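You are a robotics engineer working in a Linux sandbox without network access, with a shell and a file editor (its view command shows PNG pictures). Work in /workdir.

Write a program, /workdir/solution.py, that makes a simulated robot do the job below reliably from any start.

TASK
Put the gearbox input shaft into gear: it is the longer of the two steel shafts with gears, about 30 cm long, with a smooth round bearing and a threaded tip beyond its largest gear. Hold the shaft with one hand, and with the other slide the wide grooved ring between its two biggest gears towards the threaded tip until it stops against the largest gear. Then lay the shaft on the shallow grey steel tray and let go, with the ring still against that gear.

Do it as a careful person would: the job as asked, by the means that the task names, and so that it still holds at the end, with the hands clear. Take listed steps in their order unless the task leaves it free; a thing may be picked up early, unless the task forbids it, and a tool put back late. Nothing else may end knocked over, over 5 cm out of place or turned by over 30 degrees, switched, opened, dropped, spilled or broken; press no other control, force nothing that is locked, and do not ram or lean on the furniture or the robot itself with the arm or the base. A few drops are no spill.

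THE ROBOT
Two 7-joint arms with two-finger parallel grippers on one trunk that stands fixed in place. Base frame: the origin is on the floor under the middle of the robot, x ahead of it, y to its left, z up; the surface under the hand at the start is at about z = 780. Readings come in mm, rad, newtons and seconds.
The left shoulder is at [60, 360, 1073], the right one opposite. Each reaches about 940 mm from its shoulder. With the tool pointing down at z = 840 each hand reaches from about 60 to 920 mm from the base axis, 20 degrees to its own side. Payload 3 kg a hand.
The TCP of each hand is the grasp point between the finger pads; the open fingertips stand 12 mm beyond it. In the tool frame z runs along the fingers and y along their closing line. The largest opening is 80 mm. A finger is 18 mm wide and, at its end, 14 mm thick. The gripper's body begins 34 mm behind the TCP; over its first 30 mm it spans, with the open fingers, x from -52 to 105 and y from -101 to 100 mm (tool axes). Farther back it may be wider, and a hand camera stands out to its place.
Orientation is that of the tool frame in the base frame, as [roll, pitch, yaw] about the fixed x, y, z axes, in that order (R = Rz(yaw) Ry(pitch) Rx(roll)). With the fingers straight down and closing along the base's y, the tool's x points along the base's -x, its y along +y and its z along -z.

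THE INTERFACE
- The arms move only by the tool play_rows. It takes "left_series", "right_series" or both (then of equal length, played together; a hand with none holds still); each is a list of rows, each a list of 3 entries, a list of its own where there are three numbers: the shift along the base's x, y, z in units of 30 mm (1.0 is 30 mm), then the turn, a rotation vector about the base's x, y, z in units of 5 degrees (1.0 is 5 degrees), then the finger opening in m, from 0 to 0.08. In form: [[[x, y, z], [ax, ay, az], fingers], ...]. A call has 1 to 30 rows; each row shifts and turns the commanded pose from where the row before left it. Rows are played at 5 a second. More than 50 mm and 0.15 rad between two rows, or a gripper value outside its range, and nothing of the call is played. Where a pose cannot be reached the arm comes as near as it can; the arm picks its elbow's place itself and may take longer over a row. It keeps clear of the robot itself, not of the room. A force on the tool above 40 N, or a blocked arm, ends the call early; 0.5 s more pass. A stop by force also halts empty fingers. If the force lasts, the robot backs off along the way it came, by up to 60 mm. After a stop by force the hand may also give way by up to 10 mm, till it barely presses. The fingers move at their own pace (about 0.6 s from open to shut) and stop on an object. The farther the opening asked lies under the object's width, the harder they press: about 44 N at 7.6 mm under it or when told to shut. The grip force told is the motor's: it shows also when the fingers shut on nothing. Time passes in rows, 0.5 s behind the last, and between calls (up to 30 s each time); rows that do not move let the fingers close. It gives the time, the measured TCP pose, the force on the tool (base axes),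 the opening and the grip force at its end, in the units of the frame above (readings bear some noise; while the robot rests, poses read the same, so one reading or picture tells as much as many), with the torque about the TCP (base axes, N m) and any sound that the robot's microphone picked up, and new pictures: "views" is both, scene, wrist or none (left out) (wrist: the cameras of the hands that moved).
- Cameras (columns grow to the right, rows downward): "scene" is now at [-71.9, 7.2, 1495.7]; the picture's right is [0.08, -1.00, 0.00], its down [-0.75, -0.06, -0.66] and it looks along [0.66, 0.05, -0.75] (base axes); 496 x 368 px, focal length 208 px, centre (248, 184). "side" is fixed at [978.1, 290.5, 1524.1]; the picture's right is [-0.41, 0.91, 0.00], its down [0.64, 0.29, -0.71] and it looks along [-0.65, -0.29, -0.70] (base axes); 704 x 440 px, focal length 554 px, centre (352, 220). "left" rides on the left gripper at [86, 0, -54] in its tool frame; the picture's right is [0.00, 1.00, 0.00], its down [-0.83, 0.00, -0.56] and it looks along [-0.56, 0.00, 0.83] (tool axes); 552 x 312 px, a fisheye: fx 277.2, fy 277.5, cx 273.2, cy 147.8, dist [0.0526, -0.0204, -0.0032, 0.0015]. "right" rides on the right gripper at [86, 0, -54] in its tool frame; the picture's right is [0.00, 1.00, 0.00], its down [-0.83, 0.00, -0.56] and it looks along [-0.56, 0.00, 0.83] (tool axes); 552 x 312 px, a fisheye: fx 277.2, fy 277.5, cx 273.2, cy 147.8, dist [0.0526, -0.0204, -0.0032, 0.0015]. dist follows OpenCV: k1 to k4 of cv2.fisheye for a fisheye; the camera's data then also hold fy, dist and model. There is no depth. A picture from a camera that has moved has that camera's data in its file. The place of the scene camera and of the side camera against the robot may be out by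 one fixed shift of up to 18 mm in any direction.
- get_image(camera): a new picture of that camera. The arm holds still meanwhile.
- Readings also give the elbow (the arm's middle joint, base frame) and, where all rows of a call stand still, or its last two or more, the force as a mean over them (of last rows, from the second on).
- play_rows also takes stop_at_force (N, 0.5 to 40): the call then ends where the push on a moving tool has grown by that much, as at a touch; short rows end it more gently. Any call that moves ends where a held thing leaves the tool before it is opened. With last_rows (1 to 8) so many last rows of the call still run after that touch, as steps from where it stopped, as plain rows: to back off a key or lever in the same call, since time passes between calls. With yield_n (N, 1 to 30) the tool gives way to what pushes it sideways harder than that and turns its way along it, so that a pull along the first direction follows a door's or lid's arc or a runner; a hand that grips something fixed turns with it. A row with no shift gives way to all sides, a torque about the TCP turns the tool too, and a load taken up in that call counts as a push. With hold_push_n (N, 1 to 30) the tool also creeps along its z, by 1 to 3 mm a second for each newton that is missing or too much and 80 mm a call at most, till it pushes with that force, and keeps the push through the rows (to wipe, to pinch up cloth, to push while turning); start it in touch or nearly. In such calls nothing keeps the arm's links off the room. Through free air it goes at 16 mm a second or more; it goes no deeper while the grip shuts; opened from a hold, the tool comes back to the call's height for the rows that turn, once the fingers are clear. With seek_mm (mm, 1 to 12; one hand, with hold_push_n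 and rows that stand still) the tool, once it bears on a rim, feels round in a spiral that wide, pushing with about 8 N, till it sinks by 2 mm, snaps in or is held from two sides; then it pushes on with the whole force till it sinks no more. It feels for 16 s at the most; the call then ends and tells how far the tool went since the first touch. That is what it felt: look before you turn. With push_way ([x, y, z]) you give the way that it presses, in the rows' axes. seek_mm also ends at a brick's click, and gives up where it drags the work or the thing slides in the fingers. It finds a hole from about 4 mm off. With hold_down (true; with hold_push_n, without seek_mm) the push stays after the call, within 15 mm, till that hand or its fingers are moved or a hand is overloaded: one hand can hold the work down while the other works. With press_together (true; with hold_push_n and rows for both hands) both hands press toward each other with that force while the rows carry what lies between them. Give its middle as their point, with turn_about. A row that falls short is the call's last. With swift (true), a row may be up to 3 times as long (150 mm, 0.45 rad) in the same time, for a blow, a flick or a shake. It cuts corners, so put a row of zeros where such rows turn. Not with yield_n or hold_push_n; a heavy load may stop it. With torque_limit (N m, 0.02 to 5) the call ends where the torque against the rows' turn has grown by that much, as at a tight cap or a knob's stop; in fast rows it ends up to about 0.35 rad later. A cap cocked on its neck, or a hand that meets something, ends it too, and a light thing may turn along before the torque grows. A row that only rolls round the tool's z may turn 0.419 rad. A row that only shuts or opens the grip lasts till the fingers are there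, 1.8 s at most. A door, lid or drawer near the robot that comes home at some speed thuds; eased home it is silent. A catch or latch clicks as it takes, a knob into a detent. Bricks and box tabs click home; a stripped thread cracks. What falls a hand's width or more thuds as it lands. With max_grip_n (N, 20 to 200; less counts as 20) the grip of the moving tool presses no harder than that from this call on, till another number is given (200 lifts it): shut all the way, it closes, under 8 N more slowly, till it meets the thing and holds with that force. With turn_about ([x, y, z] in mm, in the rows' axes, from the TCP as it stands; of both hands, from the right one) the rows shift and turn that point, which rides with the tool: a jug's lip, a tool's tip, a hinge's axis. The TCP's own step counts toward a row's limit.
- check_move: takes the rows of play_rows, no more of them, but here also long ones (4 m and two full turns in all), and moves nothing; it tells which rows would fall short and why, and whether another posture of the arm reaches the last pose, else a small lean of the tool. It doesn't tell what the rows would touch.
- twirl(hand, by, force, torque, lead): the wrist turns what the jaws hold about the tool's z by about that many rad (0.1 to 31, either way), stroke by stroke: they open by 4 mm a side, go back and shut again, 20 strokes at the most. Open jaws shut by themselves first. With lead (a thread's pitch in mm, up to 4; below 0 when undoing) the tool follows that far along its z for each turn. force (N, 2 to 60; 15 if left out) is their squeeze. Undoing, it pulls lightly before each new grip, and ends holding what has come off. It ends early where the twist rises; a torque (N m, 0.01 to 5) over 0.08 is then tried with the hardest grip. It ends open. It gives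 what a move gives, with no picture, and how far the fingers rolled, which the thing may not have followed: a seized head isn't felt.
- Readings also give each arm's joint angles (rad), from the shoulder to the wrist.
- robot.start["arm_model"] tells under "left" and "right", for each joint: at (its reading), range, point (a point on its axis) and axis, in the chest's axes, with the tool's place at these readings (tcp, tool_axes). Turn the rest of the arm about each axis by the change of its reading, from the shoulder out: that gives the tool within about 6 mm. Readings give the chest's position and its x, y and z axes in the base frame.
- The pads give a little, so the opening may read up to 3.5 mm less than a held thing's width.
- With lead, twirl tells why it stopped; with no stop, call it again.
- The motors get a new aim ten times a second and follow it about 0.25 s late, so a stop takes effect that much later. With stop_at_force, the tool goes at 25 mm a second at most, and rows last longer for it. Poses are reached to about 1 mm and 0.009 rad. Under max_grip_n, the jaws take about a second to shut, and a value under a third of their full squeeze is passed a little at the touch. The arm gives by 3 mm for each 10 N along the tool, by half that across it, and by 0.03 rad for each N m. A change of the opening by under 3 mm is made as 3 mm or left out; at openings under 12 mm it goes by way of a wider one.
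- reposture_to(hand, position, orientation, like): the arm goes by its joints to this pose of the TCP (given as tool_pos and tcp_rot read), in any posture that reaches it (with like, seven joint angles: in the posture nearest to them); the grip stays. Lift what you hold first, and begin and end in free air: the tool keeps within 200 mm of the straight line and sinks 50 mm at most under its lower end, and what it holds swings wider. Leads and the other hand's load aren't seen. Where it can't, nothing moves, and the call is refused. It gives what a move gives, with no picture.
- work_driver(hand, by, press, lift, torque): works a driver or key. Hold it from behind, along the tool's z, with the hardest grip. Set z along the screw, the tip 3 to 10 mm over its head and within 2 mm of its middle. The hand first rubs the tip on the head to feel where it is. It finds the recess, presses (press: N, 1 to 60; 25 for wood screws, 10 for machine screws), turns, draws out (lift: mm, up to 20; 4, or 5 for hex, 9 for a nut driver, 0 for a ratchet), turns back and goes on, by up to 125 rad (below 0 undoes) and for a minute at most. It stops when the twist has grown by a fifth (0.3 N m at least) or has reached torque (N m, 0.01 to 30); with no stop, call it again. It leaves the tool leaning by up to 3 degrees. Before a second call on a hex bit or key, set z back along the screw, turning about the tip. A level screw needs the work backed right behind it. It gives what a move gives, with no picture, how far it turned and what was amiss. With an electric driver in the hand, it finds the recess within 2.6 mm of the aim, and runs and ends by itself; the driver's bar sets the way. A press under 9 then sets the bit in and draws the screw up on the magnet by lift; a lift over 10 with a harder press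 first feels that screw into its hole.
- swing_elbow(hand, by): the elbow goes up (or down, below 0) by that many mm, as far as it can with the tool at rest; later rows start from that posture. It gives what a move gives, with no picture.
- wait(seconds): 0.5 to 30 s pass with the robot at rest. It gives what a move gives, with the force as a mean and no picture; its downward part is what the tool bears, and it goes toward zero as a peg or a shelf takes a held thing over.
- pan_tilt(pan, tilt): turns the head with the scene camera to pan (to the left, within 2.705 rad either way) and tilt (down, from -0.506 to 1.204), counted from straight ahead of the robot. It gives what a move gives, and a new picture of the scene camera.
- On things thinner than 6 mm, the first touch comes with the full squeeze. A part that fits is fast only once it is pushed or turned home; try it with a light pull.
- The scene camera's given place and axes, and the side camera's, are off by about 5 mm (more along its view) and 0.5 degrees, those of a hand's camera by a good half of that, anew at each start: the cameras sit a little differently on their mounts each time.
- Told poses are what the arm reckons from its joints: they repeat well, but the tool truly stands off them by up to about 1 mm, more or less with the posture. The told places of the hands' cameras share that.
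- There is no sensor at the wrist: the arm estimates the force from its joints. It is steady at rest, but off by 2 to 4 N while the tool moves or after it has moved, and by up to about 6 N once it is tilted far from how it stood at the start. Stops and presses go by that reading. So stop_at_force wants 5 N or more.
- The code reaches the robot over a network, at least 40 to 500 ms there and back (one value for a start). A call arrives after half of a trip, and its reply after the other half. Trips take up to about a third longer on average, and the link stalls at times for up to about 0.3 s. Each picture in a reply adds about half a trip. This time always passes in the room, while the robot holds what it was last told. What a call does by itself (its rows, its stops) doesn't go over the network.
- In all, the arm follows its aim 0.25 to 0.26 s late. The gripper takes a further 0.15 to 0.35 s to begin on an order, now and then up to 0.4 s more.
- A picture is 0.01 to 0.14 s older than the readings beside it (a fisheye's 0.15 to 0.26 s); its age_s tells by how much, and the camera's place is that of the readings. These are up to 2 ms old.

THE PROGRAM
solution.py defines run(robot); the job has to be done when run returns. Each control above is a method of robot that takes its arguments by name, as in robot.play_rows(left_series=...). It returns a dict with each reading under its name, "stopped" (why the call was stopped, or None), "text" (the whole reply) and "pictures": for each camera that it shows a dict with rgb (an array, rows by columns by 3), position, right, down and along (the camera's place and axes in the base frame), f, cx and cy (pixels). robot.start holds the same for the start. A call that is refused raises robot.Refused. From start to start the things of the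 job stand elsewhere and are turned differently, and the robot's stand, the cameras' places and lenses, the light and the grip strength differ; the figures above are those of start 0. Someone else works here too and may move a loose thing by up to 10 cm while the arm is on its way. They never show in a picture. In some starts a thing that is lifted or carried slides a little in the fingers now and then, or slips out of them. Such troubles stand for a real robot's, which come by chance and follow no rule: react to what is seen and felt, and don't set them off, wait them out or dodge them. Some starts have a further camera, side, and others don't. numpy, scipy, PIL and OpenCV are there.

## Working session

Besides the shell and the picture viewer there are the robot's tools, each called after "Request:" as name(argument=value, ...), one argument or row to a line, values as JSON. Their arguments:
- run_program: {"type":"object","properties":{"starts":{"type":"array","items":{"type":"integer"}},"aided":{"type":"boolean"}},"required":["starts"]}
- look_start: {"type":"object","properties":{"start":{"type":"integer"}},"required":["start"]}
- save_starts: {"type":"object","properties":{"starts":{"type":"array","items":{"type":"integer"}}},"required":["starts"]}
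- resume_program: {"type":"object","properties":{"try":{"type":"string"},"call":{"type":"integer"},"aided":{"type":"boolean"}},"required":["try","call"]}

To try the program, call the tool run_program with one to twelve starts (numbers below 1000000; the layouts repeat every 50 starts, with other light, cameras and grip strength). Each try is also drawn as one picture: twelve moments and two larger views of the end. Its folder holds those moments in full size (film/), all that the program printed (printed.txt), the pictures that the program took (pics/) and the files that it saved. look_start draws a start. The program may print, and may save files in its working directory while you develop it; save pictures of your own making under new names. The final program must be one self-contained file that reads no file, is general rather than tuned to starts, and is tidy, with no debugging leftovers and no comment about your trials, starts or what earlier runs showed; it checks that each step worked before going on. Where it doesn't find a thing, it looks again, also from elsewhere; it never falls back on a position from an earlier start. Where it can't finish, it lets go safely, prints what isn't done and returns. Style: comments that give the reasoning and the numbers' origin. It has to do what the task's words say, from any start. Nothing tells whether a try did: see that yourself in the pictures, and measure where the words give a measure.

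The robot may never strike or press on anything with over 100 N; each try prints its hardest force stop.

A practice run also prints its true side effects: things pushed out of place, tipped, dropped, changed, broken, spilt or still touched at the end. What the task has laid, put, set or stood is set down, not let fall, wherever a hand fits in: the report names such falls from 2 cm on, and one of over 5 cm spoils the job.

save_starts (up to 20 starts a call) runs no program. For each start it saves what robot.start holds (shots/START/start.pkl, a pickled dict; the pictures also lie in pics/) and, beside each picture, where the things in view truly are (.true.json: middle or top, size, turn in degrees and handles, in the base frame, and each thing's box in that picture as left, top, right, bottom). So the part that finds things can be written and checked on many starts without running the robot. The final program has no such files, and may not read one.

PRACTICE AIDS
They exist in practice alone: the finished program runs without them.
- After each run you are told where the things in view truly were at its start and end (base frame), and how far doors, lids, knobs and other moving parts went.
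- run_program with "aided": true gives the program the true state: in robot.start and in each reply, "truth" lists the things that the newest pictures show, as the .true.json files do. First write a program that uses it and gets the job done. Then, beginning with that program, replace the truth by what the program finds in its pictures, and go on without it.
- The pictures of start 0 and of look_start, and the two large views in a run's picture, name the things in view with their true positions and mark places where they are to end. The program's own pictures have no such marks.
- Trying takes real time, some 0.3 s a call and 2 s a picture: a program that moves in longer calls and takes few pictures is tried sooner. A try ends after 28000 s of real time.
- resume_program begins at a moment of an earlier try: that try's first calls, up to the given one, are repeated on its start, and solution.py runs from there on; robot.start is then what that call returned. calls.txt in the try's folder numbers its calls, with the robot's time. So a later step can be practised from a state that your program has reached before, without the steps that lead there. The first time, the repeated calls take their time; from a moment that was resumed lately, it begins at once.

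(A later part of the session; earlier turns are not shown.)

View /workdir/my/m_scene.png

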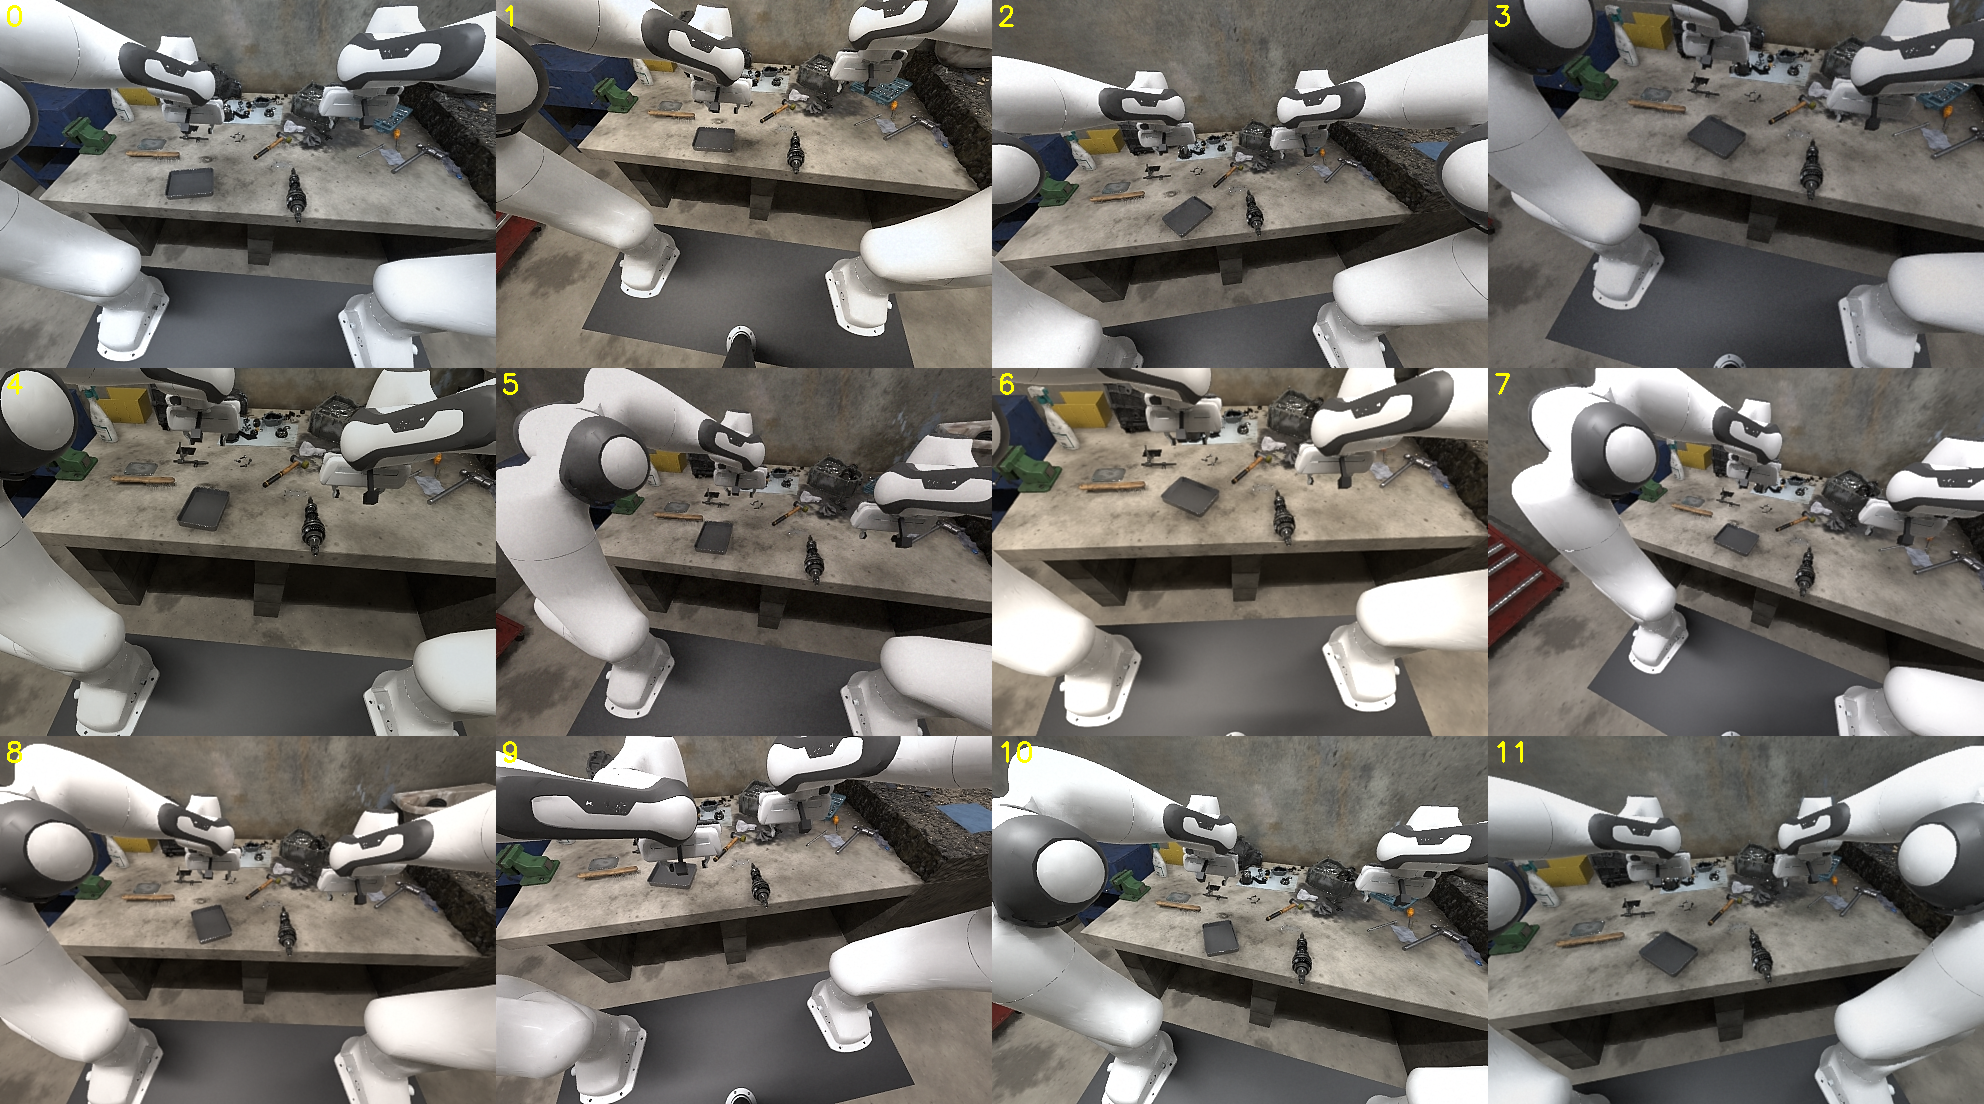

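View /workdir/my/m_side.png

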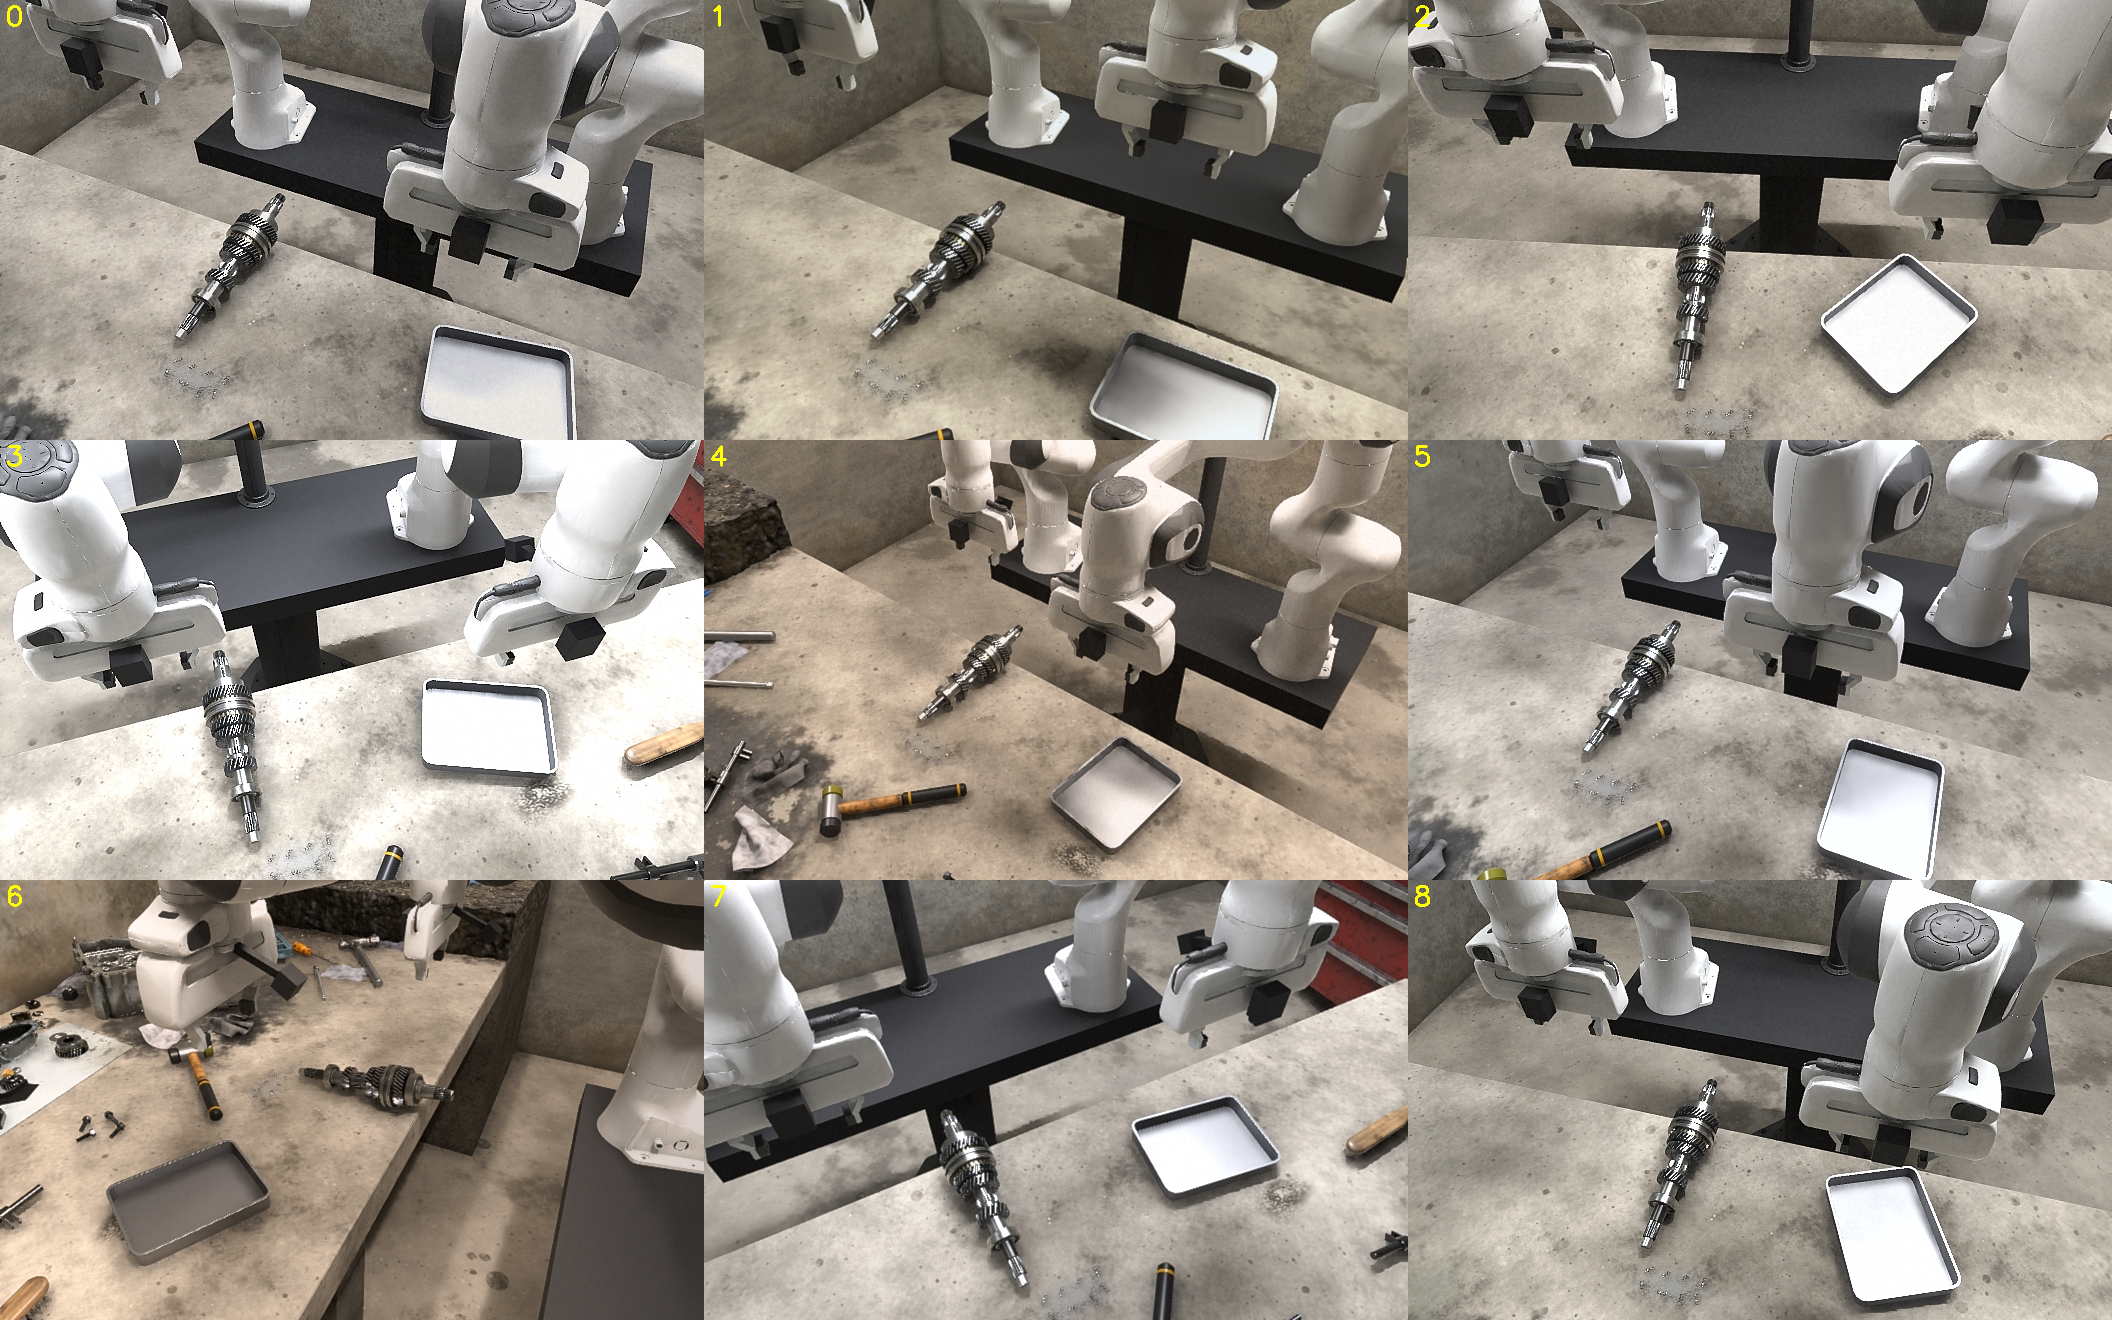

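```bash
cd /workdir; python3 -c "
import cv2,numpy as np
a=cv2.imread('shots/3/pics/000_side.png')[200:410,170:300]
b=cv2.imread('shots/2/pics/000_side.png')[190:400,230:360]
c=cv2.imread('shots/6/pics/000_side.png')[150:260,280:470]
a=cv2.resize(a,None,fx=4,fy=4,interpolation=cv2.INTER_CUBIC);b=cv2.resize(b,None,fx=4,fy=4,interpolation=cv2.INTER_CUBIC);c=cv2.resize(c,(1040,602),interpolation=cv2.INTER_CUBIC)
cv2.imwrite('my/z.png',np.vstack([np.hstack([a,b]),c]))
"; cat shots/11/pics/000_left.true.json | head -c 3000
```

```text
{"time_s": 0.0, "things": [{"name": "input shaft", "centre": [490.0, -203.0, 815.0], "size": [60.0, 58.0, 316.0], "yaw": -90.0, "tilt": 83, "foot_top_z": [762.0, 868.0], "box": [-49, -157, 136, 103]}, {"name": "synchro sleeve", "centre": [446.0, -203.0, 820.0], "handles": [[446.0, -203.0, 858.0]], "moves": "slides", "axis": [-0.99, 0.02, 0.12], "now": 0.0, "shut_open": [-5.0, 5.0], "box": [-17, -81, 61, -16]}, {"name": "steel parts tray", "centre": [565.0, 160.0, 794.0], "size": [200.0, 150.0, 28.0], "yaw": 47.0, "tilt": 0, "foot_top_z": [780.0, 808.0], "box": [186, -102, 409, 98]}, {"name": "third gear", "centre": [466.0, -203.0, 818.0], "handles": [[468.0, -203.0, 818.0]], "moves": "turns", "axis": [-0.99, 0.02, 0.12], "pivot": [468.0, -203.0, 818.0], "now": 0.2, "shut_open": [0.0, 360.0], "box": [-7, -61, 55, -10]}, {"name": "fourth gear", "centre": [424.0, -202.0, 823.0], "handles": [[422.0, -202.0, 823.0]], "moves": "turns", "axis": [-0.99, 0.02, 0.12], "pivot": [422.0, -202.0, 823.0], "now": 0.5, "shut_open": [0.0, 360.0], "box": [-17, -101, 62, -30]}, {"name": "ball bearing", "centre": [404.0, -202.0, 826.0], "size": [60.0, 60.0, 16.0], "yaw": -90.0, "tilt": 83, "foot_top_z": [790.0, 861.0], "box": [-8, -108, 54, -52]}, {"name": "spacer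 collar", "centre": [392.0, -201.0, 827.0], "size": [37.0, 35.0, 7.0], "yaw": -90.0, "tilt": 83, "foot_top_z": [806.0, 848.0], "box": [1, -102, 37, -71]}, {"name": "flange bolt", "centre": [853.0, 84.0, 786.0], "size": [16.0, 16.0, 32.0], "yaw": 5.0, "tilt": 81, "foot_top_z": [774.0, 798.0], "box": [238, 179, 257, 188]}, {"name": "flange bolt", "centre": [891.0, 117.0, 786.0], "size": [16.0, 16.0, 32.0], "yaw": -30.0, "tilt": 81, "foot_top_z": [774.0, 798.0], "box": [258, 193, 277, 203]}, {"name": "flange bolt", "centre": [887.0, 59.0, 786.0], "size": [16.0, 16.0, 32.0], "yaw": 70.0, "tilt": 81, "foot_top_z": [774.0, 798.0], "box": [230, 189, 240, 206]}, {"name": "flange bolt", "centre": [918.0, 94.0, 786.0], "size": [16.0, 16.0, 32.0], "yaw": 20.0, "tilt": 81, "foot_top_z": [774.0, 798.0], "box": [246, 204, 265, 216]}, {"name": "dark oily rag", "centre": [895.0, -325.0, 791.0], "corners": [[970.0, -300.0, 782.0], [874.0, -279.0, 786.0], [857.0, -366.0, 799.0], [935.0, -365.0, 784.0]], "top_z": 817.0, "own_corners": [[877.0, -307.0, 780.0], [857.0, -366.0, 799.0], [860.0, -370.0, 789.0], [970.0, -300.0, 782.0]], "lies_open": 0.45, "box": [39, 173, 86, 217]}, {"name": "long shift fork", "centre": [871.0, 326.0, 807.0], "size": [98.0, 92.0, 170.0], "yaw": -4.0, "tilt": 94, "foot_top_z": [738.0, 877.0], "box": [342, 166, 430, 234]}, {"name": "soft-faced mallet", "centre": [807.0, -99.0, 795.0], "size": [90.0, 35.0, 252.0], "yaw": -131.0, "tilt": 91, "foot_top_z": [774.0, 815.0], "box": [93, 105, 179, 218]}, {"name": "wire brush", "centre": [685.0, 490.0, 800.0], "size": [266.0, 30.0, 40.0], "yaw": -86.0, "tilt": 0, "foot_top_z": [780.0, 820.0], "handles": [[680.0, 566.0, 813.0]], "box": [430, 84, 552, 122]}]}
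```

View /workdir/my/z.png

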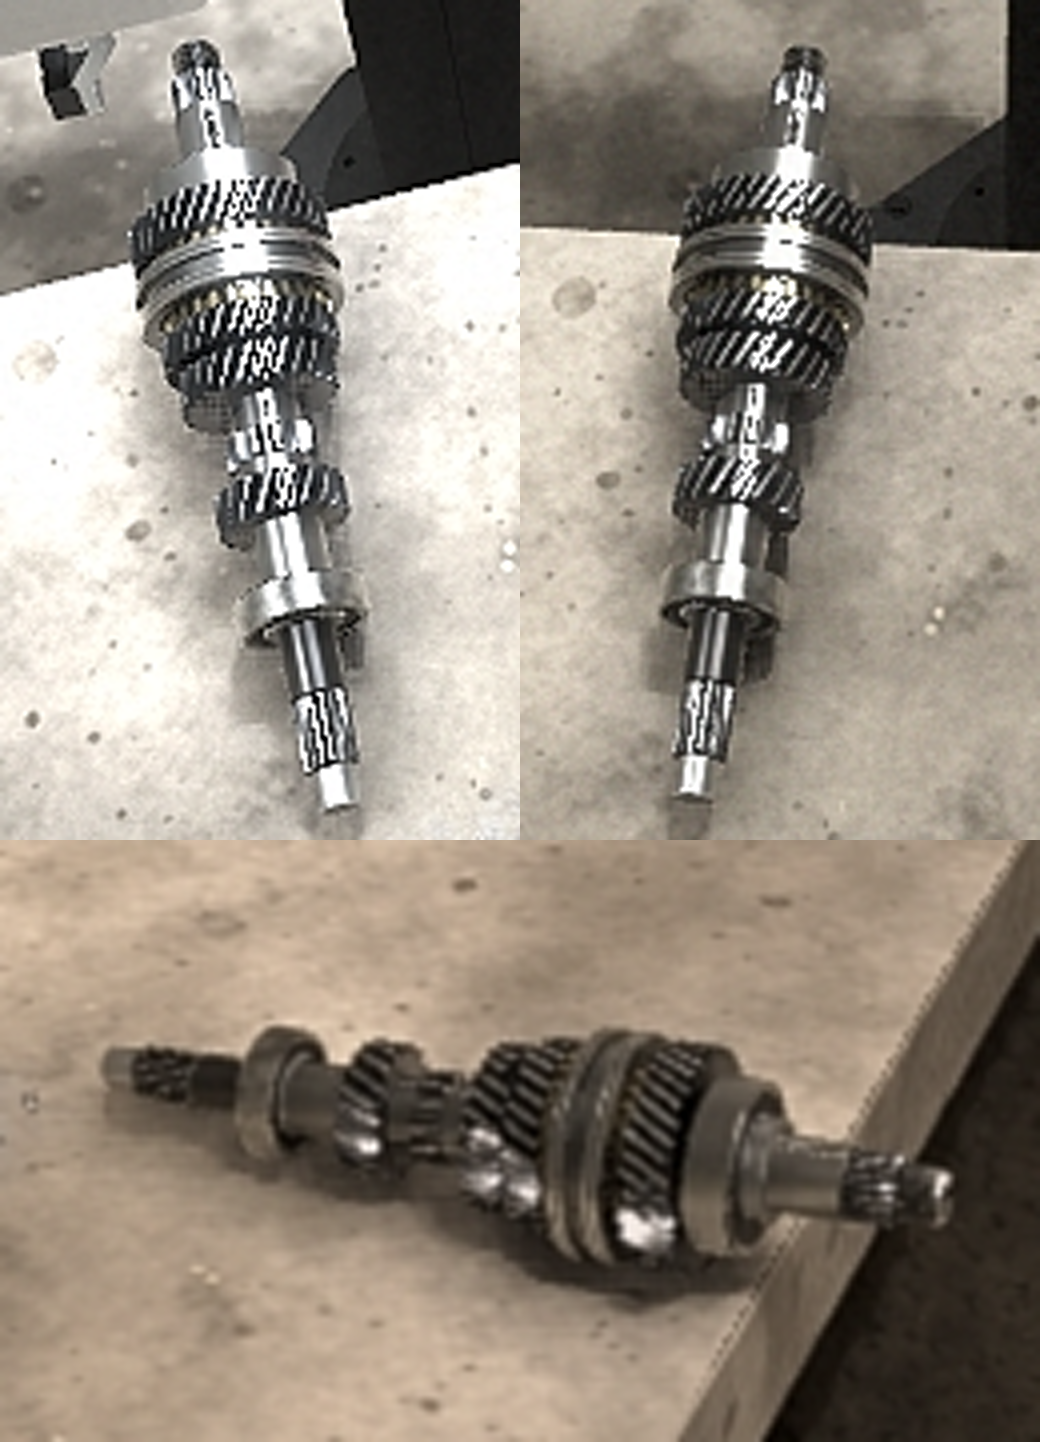

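```bash
cd /workdir; mkdir -p dev; cat > dev/lib0.py <<'E'
import numpy as np, pickle, time
from scipy.spatial.transform import Rotation as Rot
DOWN=np.diag([-1.,1.,-1.])
def Rz(a): return Rot.from_euler('z',a,degrees=True).as_matrix()
def Ry(a): return Rot.from_euler('y',a,degrees=True).as_matrix()
def Rx(a): return Rot.from_euler('x',a,degrees=True).as_matrix()
CAM_P=np.array([86.,0,-54]); CAM_R=np.array([[0,1,0],[-0.827,0,-0.5625],[-0.5625,0,0.827]]).T
class B:
    def __init__(s,robot):
        s.r=robot; s.last=robot.start; s.open={h:(0.08 if robot.start[h+'_grasp_force']<5 else 0.0) for h in('left','right')}; s.log=[]; s.truth=robot.start.get('truth')
    def note(s,res,tag=''):
        s.last=res
        if res.get('truth'): s.truth=res['truth']
        s.log.append((tag,res)); return res
    def pose(s,h): return np.array(s.last[h+'_tool_pos']),Rot.from_euler('xyz',s.last[h+'_tcp_rot']).as_matrix()
    def rows(s,h,p,R,step=40,turn=0.12,op=None,n=None):
        p0,R0=s.pose(h); d=np.array(p)-p0; rv=Rot.from_matrix(R@R0.T).as_rotvec()
        n=n or max(1,int(np.ceil(max(np.linalg.norm(d)/step,np.linalg.norm(rv)/turn))))
        if op is not None: s.open[h]=op
        return [[(d/n/30).tolist(),(np.degrees(rv)/n/5).tolist(),s.open[h]] for _ in range(n)]
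    def move(s,h,p,R=None,step=40,turn=0.12,op=None,still=1,tag='',**k):
        if R is None: R=s.pose(h)[1]
        rows=s.rows(h,p,R,step,turn,op)+[[[0,0,0],[0,0,0],s.open[h]]]*still
        for i in range(0,len(rows),30):
            kk=dict(k)
            if i+30<len(rows): kk.pop('views',None)
            res=s.note(s.r.play_rows(**{h+'_series':rows[i:i+30]},**kk),tag)
            if res['stopped']: break
        p1,R1=s.pose(h)
        print(tag,h,'t',res['time_s'],'err',np.round(p1-p,1),round(np.degrees(Rot.from_matrix(R1@R.T).magnitude()),2),'F',res[h+'_wrist_force'],'T',res[h+'_ft_torque'],'w',res[h+'_gripper_width'],res[h+'_grasp_force'],res['stopped'],[l for l in res['text'].split('\n') if 'sound' in l])
        return res
    def grip(s,h,op,n=3,tag='grip',**k):
        s.open[h]=op
        res=s.note(s.r.play_rows(**{h+'_series':[[[0,0,0],[0,0,0],op]]*n},**k),tag)
        print(tag,h,'t',res['time_s'],res[h+'_tool_pos'],'F',res[h+'_wrist_force'],'T',res[h+'_ft_torque'],'w',res[h+'_gripper_width'],res[h+'_grasp_force'],res['stopped'],[l for l in res['text'].split('\n') if 'sound' in l])
        return res
    def pic(s,cam,tag=''):
        res=s.r.get_image(camera=cam)
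        s.log.append((tag,res))
        if res.get('truth'): s.truth=res['truth']
        return res
    def thing(s,name):
        t=s.truth
        if isinstance(t,dict): t=t['things']
        return [a for a in t if a['name']==name][0]
    def save(s,f='log.pkl'): pickle.dump(s.log,open(f,'wb'))
def tcp_for_cam(cam_pos,R): return np.array(cam_pos)-R@CAM_P
def look_pose(target,dist,R):
    along=R@CAM_R[:,2]
    return tcp_for_cam(np.array(target)-along*dist,R)
E
cat > dev/e1.py <<'E'
def run(robot):
    b=B(robot)
    print(type(b.truth), str(b.truth)[:500])
    c=np.array(b.thing('input shaft')['centre']); sl=np.array(b.thing('synchro sleeve')['centre'])
    h='right'
    # camera straight down, picture's wide side along the shaft
    R=Rz(90)@Ry(34)@DOWN
    print(R, R@CAM_R)
    r=b.move(h,look_pose(c,260,R),R,tag='top260',views='wrist'); print(r['text']); print(r.keys())
    r=b.move(h,look_pose(sl+[20,0,0],175,R),R,tag='top175',views='wrist')
    r=b.move(h,look_pose(c+[80,0,0],175,R),R,tag='topfar',views='wrist')
    r=b.move(h,look_pose(c+[-110,0,0],175,R),R,tag='topnear',views='wrist')
    R=Rz(90)@DOWN
    r=b.move(h,look_pose(c,260,R),R,tag='obl',views='wrist')
    r=b.move(h,look_pose(sl,190,R),R,tag='obl2',views='wrist')
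    R=Rz(90)@Ry(-35)@DOWN
    r=b.move(h,look_pose(c,260,R),R,tag='side',views='wrist')
    r=b.move(h,look_pose(sl,190,R),R,tag='side2',views='wrist')
    r=b.grip(h,0.0,n=5,views='wrist')
    r=b.pic('right'); print(r['text'], r.keys())
    b.save()
E
cat dev/lib0.py dev/e1.py > solution.py
```

```text
(no output)
```

Request:
run_program(
  starts=[0],
  aided=true,
)

```text
start 0: the program ran to its end; ended at 20 s after 10 calls; force stops 0; side effects: none; picture: runs/003_start0/film.png
truly, at the start (base frame, mm): input shaft middle [490.0, -153.0, 815.0], turned -90.0 degrees; synchro sleeve middle [446.0, -152.0, 820.0], slid to 0.0 (shut -5.0, open 5.0); steel parts tray middle [521.0, 307.0, 794.0], turned -79.0 degrees; third gear middle [466.0, -153.0, 818.0], turned to 0.2 degrees (shut 0.0, open 360.0); fourth gear middle [424.0, -152.0, 823.0], turned to 0.5 degrees (shut 0.0, open 360.0); ball bearing middle [404.0, -152.0, 826.0], turned -90.0 degrees; spacer collar middle [392.0, -151.0, 827.0], turned -90.0 degrees; wire brush middle [685.0, 540.0, 800.0], turned -86.0 degrees; flange bolt middle [853.0, 134.0, 786.0], turned 5.0 degrees; long shift fork middle [871.0, 376.0, 807.0], turned -4.0 degrees; flange bolt middle [891.0, 167.0, 786.0], turned -30.0 degrees
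truly, at the end (base frame, mm): input shaft middle [490.0, -153.0, 815.0], turned -90.0 degrees; synchro sleeve middle [446.0, -152.0, 820.0], slid to 0.0 (shut -5.0, open 5.0); steel parts tray middle [521.0, 307.0, 794.0], turned -79.0 degrees; fourth gear middle [424.0, -152.0, 823.0], turned to 0.5 degrees (shut 0.0, open 360.0); third gear middle [466.0, -153.0, 818.0], turned to 0.2 degrees (shut 0.0, open 360.0); ball bearing middle [404.0, -152.0, 826.0], turned -90.0 degrees; spacer collar middle [392.0, -151.0, 827.0], turned -90.0 degrees; swarf chip middle [696.0, -142.0, 783.0], turned 20.0 degrees; swarf chip middle [700.0, -80.0, 783.0], turned 8.0 degrees; wire brush middle [685.0, 540.0, 800.0], turned -86.0 degrees; flange bolt middle [853.0, 134.0, 786.0], turned 5.0 degrees; soft-faced mallet middle [807.0, -49.0, 795.0], turned -131.0 degrees; long shift fork middle [871.0, 376.0, 807.0], turned -4.0 degrees; flange bolt middle [891.0, 167.0, 786.0], turned -30.0 degrees
truly, parts that move: synchro sleeve slides from -5 (shut) to 5 (open) mm: 0 at the start, 0 to 0 on the way, 0 at the end; third gear turns from 0 (shut) to 360 (open) degrees: 0.2 at the start, 0.2 to 0.2 on the way, 0.2 at the end; fourth gear turns from 0 (shut) to 360 (open) degrees: 0.5 at the start, 0.5 to 0.5 on the way, 0.5 at the end
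03e-01]
 [ 5.59192903e-01  0.00000000e+00 -8.29037573e-01]] [[-1.00000000e+00  2.22080150e-16  8.61778069e-19]
 [ 2.22044605e-16  1.00016008e+00  3.88110339e-03]
 [ 0.00000000e+00  3.88110339e-03 -1.00016008e+00]]
top260 right t 3.7 err [0.3 0.9 0. ] 0.09 F [-1.5, -2.0, -1.2] T [0.17, -0.31, 0.4] w 80.0 0.1 None []
time_s: 3.7
left_tool_pos: [545.0, 232.2, 1062.7]
left_tcp_rot: [-3.141, 0.0, -3.142]
left_wrist_force: [0.3, 0.8, -0.3]
left_ft_torque: [-0.08, -0.14, 0.04]
left_gripper_width: 80.0
left_grasp_force: 0.0
left_joint angles: [0.136, -0.129, 0.119, 2.241, 0.017, 1.028, 0.244]
left_elbow: [99.1, 345.0, 1397.1]
right_tool_pos: [490.3, -112.0, 982.2]
right_tcp_rot: [3.141, -0.592, -1.571]
right_wrist_force: [-1.5, -2.0, -1.2]
right_ft_torque: [0.17, -0.31, 0.4]
right_gripper_width: 80.0
right_grasp_force: 0.1
right_joint angles: [0.363, 0.18, 0.333, 2.079, -0.511, 1.34, -0.632]
right_elbow: [174.8, -287.0, 1369.9]
right joints allow a turn about the tool's z of: [2.618, -2.967]
chest position: [0.0, 0.0, 1073.0]
chest axes: [[1.0, 0.0001, 0.0], [-0.0001, 1.0, 0.0], [0.0, 0.0, 1.0]]
head pan, tilt: [0.079, 0.85]
dict_keys(['stopped', 'text', 'time_s', 'left_tool_pos', 'left_tcp_rot', 'left_wrist_force', 'left_ft_torque', 'left_gripper_width', 'left_grasp_force', 'left_joint angles', 'left_elbow', 'right_tool_pos', 'right_tcp_rot', 'right_wrist_force', 'right_ft_torque', 'right_gripper_width', 'right_grasp_force', 'right_joint angles', 'right_elbow', "right joints allow a turn about the tool's z of", 'chest position', 'chest axes', 'head pan, tilt', 'truth', 'pictures'])
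top175 right t 5.4 err [-0.2 -1.4 -0.7] 0.13 F [0.4, -0.9, 0.9] T [0.25, 0.13, 0.06] w 80.0 0.0 None []
topfar right t 7.1 err [0.3 0.1 0.5] 0.17 F [-1.0, 0.4, -1.1] T [-0.07, -0.02, 0.2] w 80.0 0.1 None []
topnear right t 9.2 err [-0.9  0.8 -0.1] 0.39 F [-0.5, -1.0, -1.4] T [-0.03, -0.05, 0.24] w 80.0 0.1 None []
obl right t 11.5 err [ 0.5 -0.8  0.9] 0.16 F [0.4, -0.2, -0.7] T [0.23, 0.2, -0.04] w 80.0 0.1 None []
obl2 right t 13.2 err [-0.3  0.8  0.1] 0.11 F [2.5, -1.1, -0.5] T [0.32, 0.41, 0.12] w 80.0 0.0 None []
side right t 15.4 err [ 1.   0.2 -1. ] 0.34 F [-0.4, 1.0, 0.2] T [-0.3, 0.12, -0.04] w 80.0 0.1 None []
side2 right t 17.1 err [-0.5  0.1  0.2] 0.39 F [1.7, -0.9, -0.9] T [0.02, 0.0, 0.09] w 80.0 0.1 None []
grip right t 19.8 [445.7, -228.6, 892.6] F [2.0, -1.1, -0.8] T [0.08, 0.09, 0.1] w 0.0 34.2 None []
taken dict_keys(['stopped', 'text', 'taken', 'truth', 'pictures'])
```

```bash
cd /workdir; ls -R runs/003_start0 | head -60; cat runs/003_start0/calls.txt; head -c 1200 runs/003_start0/printed.txt; python3 -c "
import cv2,numpy as np,glob
fs=sorted(glob.glob('runs/003_start0/pics/*_right.png'))
print(fs)
ims=[cv2.resize(cv2.imread(f),None,fx=1.7,fy=1.7,interpolation=cv2.INTER_CUBIC) for f in fs[1:9]]
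cv2.imwrite('my/z.png',np.vstack([np.hstack(ims[i:i+2]) for i in range(0,8,2)]))
"
```

```text
runs/003_start0:
calls.txt
film
film.png
log.pkl
pics
printed.txt
solution.py

runs/003_start0/film:
00_0s.png
01_0s.png
02_5s.png
03_5s.png
04_5s.png
05_11s.png
06_11s.png
07_17s.png
08_17s.png
09_17s.png
10_20s.png
11_20s.png

runs/003_start0/pics:
000_left.json
000_left.png
000_right.json
000_right.png
000_scene.json
000_scene.png
000_side.json
000_side.png
001_right.json
001_right.png
002_right.json
002_right.png
004_right.json
004_right.png
005_right.json
005_right.png
006_right.json
006_right.png
008_right.json
008_right.png
009_right.json
009_right.png
010_right.json
010_right.png
012_right.json
012_right.png
013_right.json
013_right.png
1 3.7 s play_rows
2 5.4 s play_rows
3 7.1 s play_rows
4 9.2 s play_rows
5 11.5 s play_rows
6 13.2 s play_rows
7 15.4 s play_rows
8 17.1 s play_rows
9 19.8 s play_rows
10 20.2 s get_image
<class 'list'> [{'name': 'input shaft', 'centre': [490.0, -153.0, 815.0], 'size': [60.0, 58.0, 316.0], 'yaw': -90.0, 'tilt': 83, 'foot_top_z': [762.0, 868.0]}, {'name': 'synchro sleeve', 'centre': [446.0, -152.0, 820.0], 'handles': [[446.0, -153.0, 858.0]], 'moves': 'slides', 'axis': [-0.99, 0.02, 0.12], 'now': 0.0, 'shut_open': [-5.0, 5.0]}, {'name': 'steel parts tray', 'centre': [521.0, 307.0, 794.0], 'size': [200.0, 150.0, 28.0], 'yaw': -79.0, 'tilt': 0, 'foot_top_z': [780.0, 808.0]}, {'name': 'third gear',
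[[-1.84083320e-16 -1.00000000e+00 -1.24165767e-16]
 [-8.29037573e-01  2.22044605e-16 -5.59192903e-01]
 [ 5.59192903e-01  0.00000000e+00 -8.29037573e-01]] [[-1.00000000e+00  2.22080150e-16  8.61778069e-19]
 [ 2.22044605e-16  1.00016008e+00  3.88110339e-03]
 [ 0.00000000e+00  3.88110339e-03 -1.00016008e+00]]
top260 right t 3.7 err [0.3 0.9 0. ] 0.09 F [-1.5, -2.0, -1.2] T [0.17, -0.31, 0.4] w 80.0 0.1 None []
time_s: 3.7
left_tool_pos: [545.0, 232.2, 1062.7]
left_tcp_rot: [-3.141, 0.0, -3.142]
left_wrist_force: [0.3, 0.8, -0.3]
left_ft_torque: [-0.08, -0.14, 0.04]
left_gripper_width: 80.0
left_grasp_force: 0.0
left_joint angles: [0.136, -0.129, 0.119, 2.241, 0.017, 1.028, 0.244['runs/003_start0/pics/000_right.png', 'runs/003_start0/pics/001_right.png', 'runs/003_start0/pics/002_right.png', 'runs/003_start0/pics/004_right.png', 'runs/003_start0/pics/005_right.png', 'runs/003_start0/pics/006_right.png', 'runs/003_start0/pics/008_right.png', 'runs/003_start0/pics/009_right.png', 'runs/003_start0/pics/010_right.png', 'runs/003_start0/pics/012_right.png', 'runs/003_start0/pics/013_right.png']
```

View /workdir/my/z.png

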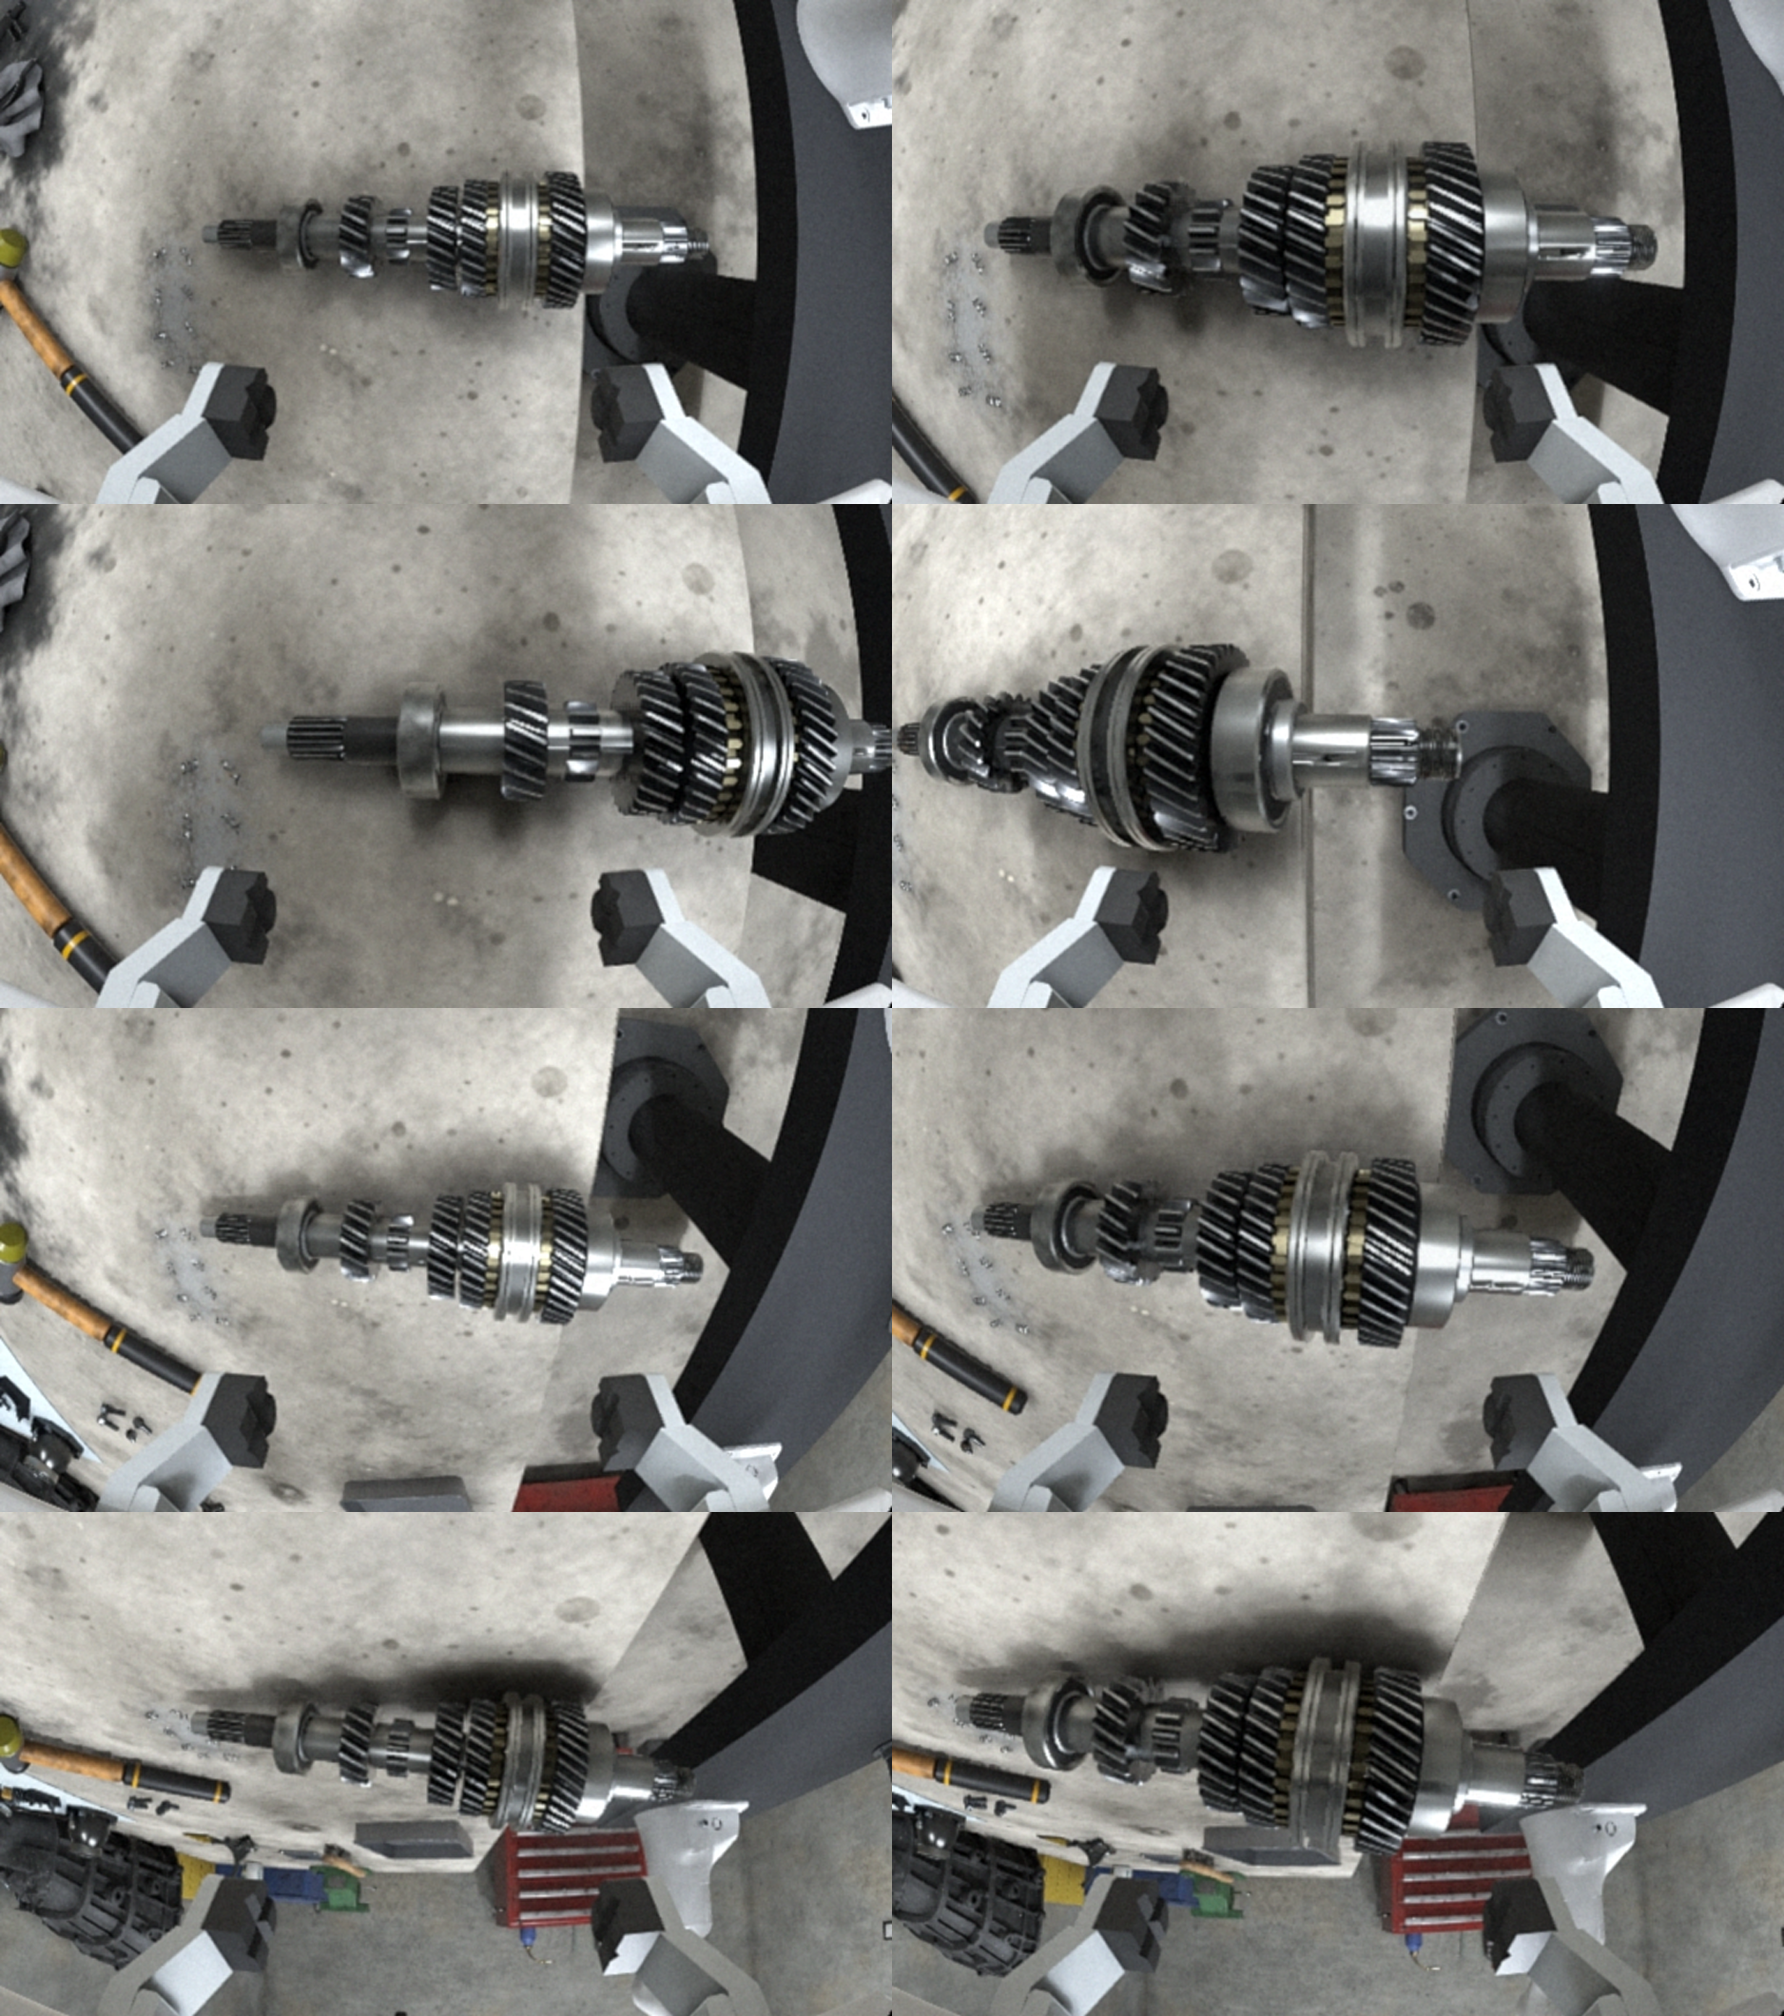

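```bash
cd /workdir; cat > dev/geo.py <<'E'
import numpy as np, cv2, json, pickle
def project(p,P):
    d=np.asarray(P,float)-np.asarray(p['position']); x=d@np.asarray(p['right']); y=d@np.asarray(p['down']); z=d@np.asarray(p['along'])
    if p.get('model')=='fisheye':
        r=np.hypot(x,y)+1e-9; th=np.arctan2(r,z); k=p['dist']; t2=th*th
        td=th*(1+t2*(k[0]+t2*(k[1]+t2*(k[2]+t2*k[3]))))
        return np.stack([p['cx']+p['f']*td*x/r,p['cy']+p['fy']*td*y/r],-1)
    return np.stack([p['cx']+p['f']*x/z,p['cy']+p.get('fy',p['f'])*y/z],-1)
def load(f):
    p=json.load(open(f.replace('.png','.json'))); p['rgb']=cv2.imread(f)[...,::-1].copy(); return p
def sample(p,P,img=None,interp=cv2.INTER_CUBIC):
    uv=project(p,P).astype(np.float32)
    return cv2.remap(p['rgb'] if img is None else img,uv[...,0],uv[...,1],interp)
def silh(p,c,a,S,Rr):
    e=np.asarray(p['position'])-c; e=e-(e@a)*a; D=np.linalg.norm(e); e/=D; n=np.cross(a,e)
    s,r=np.meshgrid(S,Rr)
    co=np.abs(r)/D; si=np.sqrt(1-co**2)
    return c+s[...,None]*a+(np.abs(r)*co)[...,None]*e+(r*si)[...,None]*n
E
cat > /tmp/a.py <<'E'
import sys; sys.path.insert(0,'dev')
from geo import *
c=np.array([446,-152.4,820.3]); a=np.array([-0.9925,0.017,0.122]); a/=np.linalg.norm(a)
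S=np.arange(-215,125,0.2); Rr=np.arange(-45,45,0.2)
out=[]
for n in ['001','002','004','005']:
    p=load(f'runs/003_start0/pics/{n}_right.png')
    im=sample(p,silh(p,c,a,S,Rr))[...,::-1].copy()
    for s in range(-210,125,10):
        x=int((s-S[0])*5); cv2.line(im,(x,0),(x,12),(0,255,255),1); cv2.line(im,(x,438),(x,450),(0,255,255),1); cv2.putText(im,str(s),(x-14,24),0,0.38,(0,255,255),1)
    for r in range(-40,41,10):
        y=int((r+45)*5)
        for x in range(25,1700,50): cv2.line(im,(x-2,y),(x+2,y),(0,0,255),1)
    out.append(im)
cv2.imwrite('my/z.png',np.vstack(out))
E
python3 /tmp/a.py
```

```text
(no output)
```

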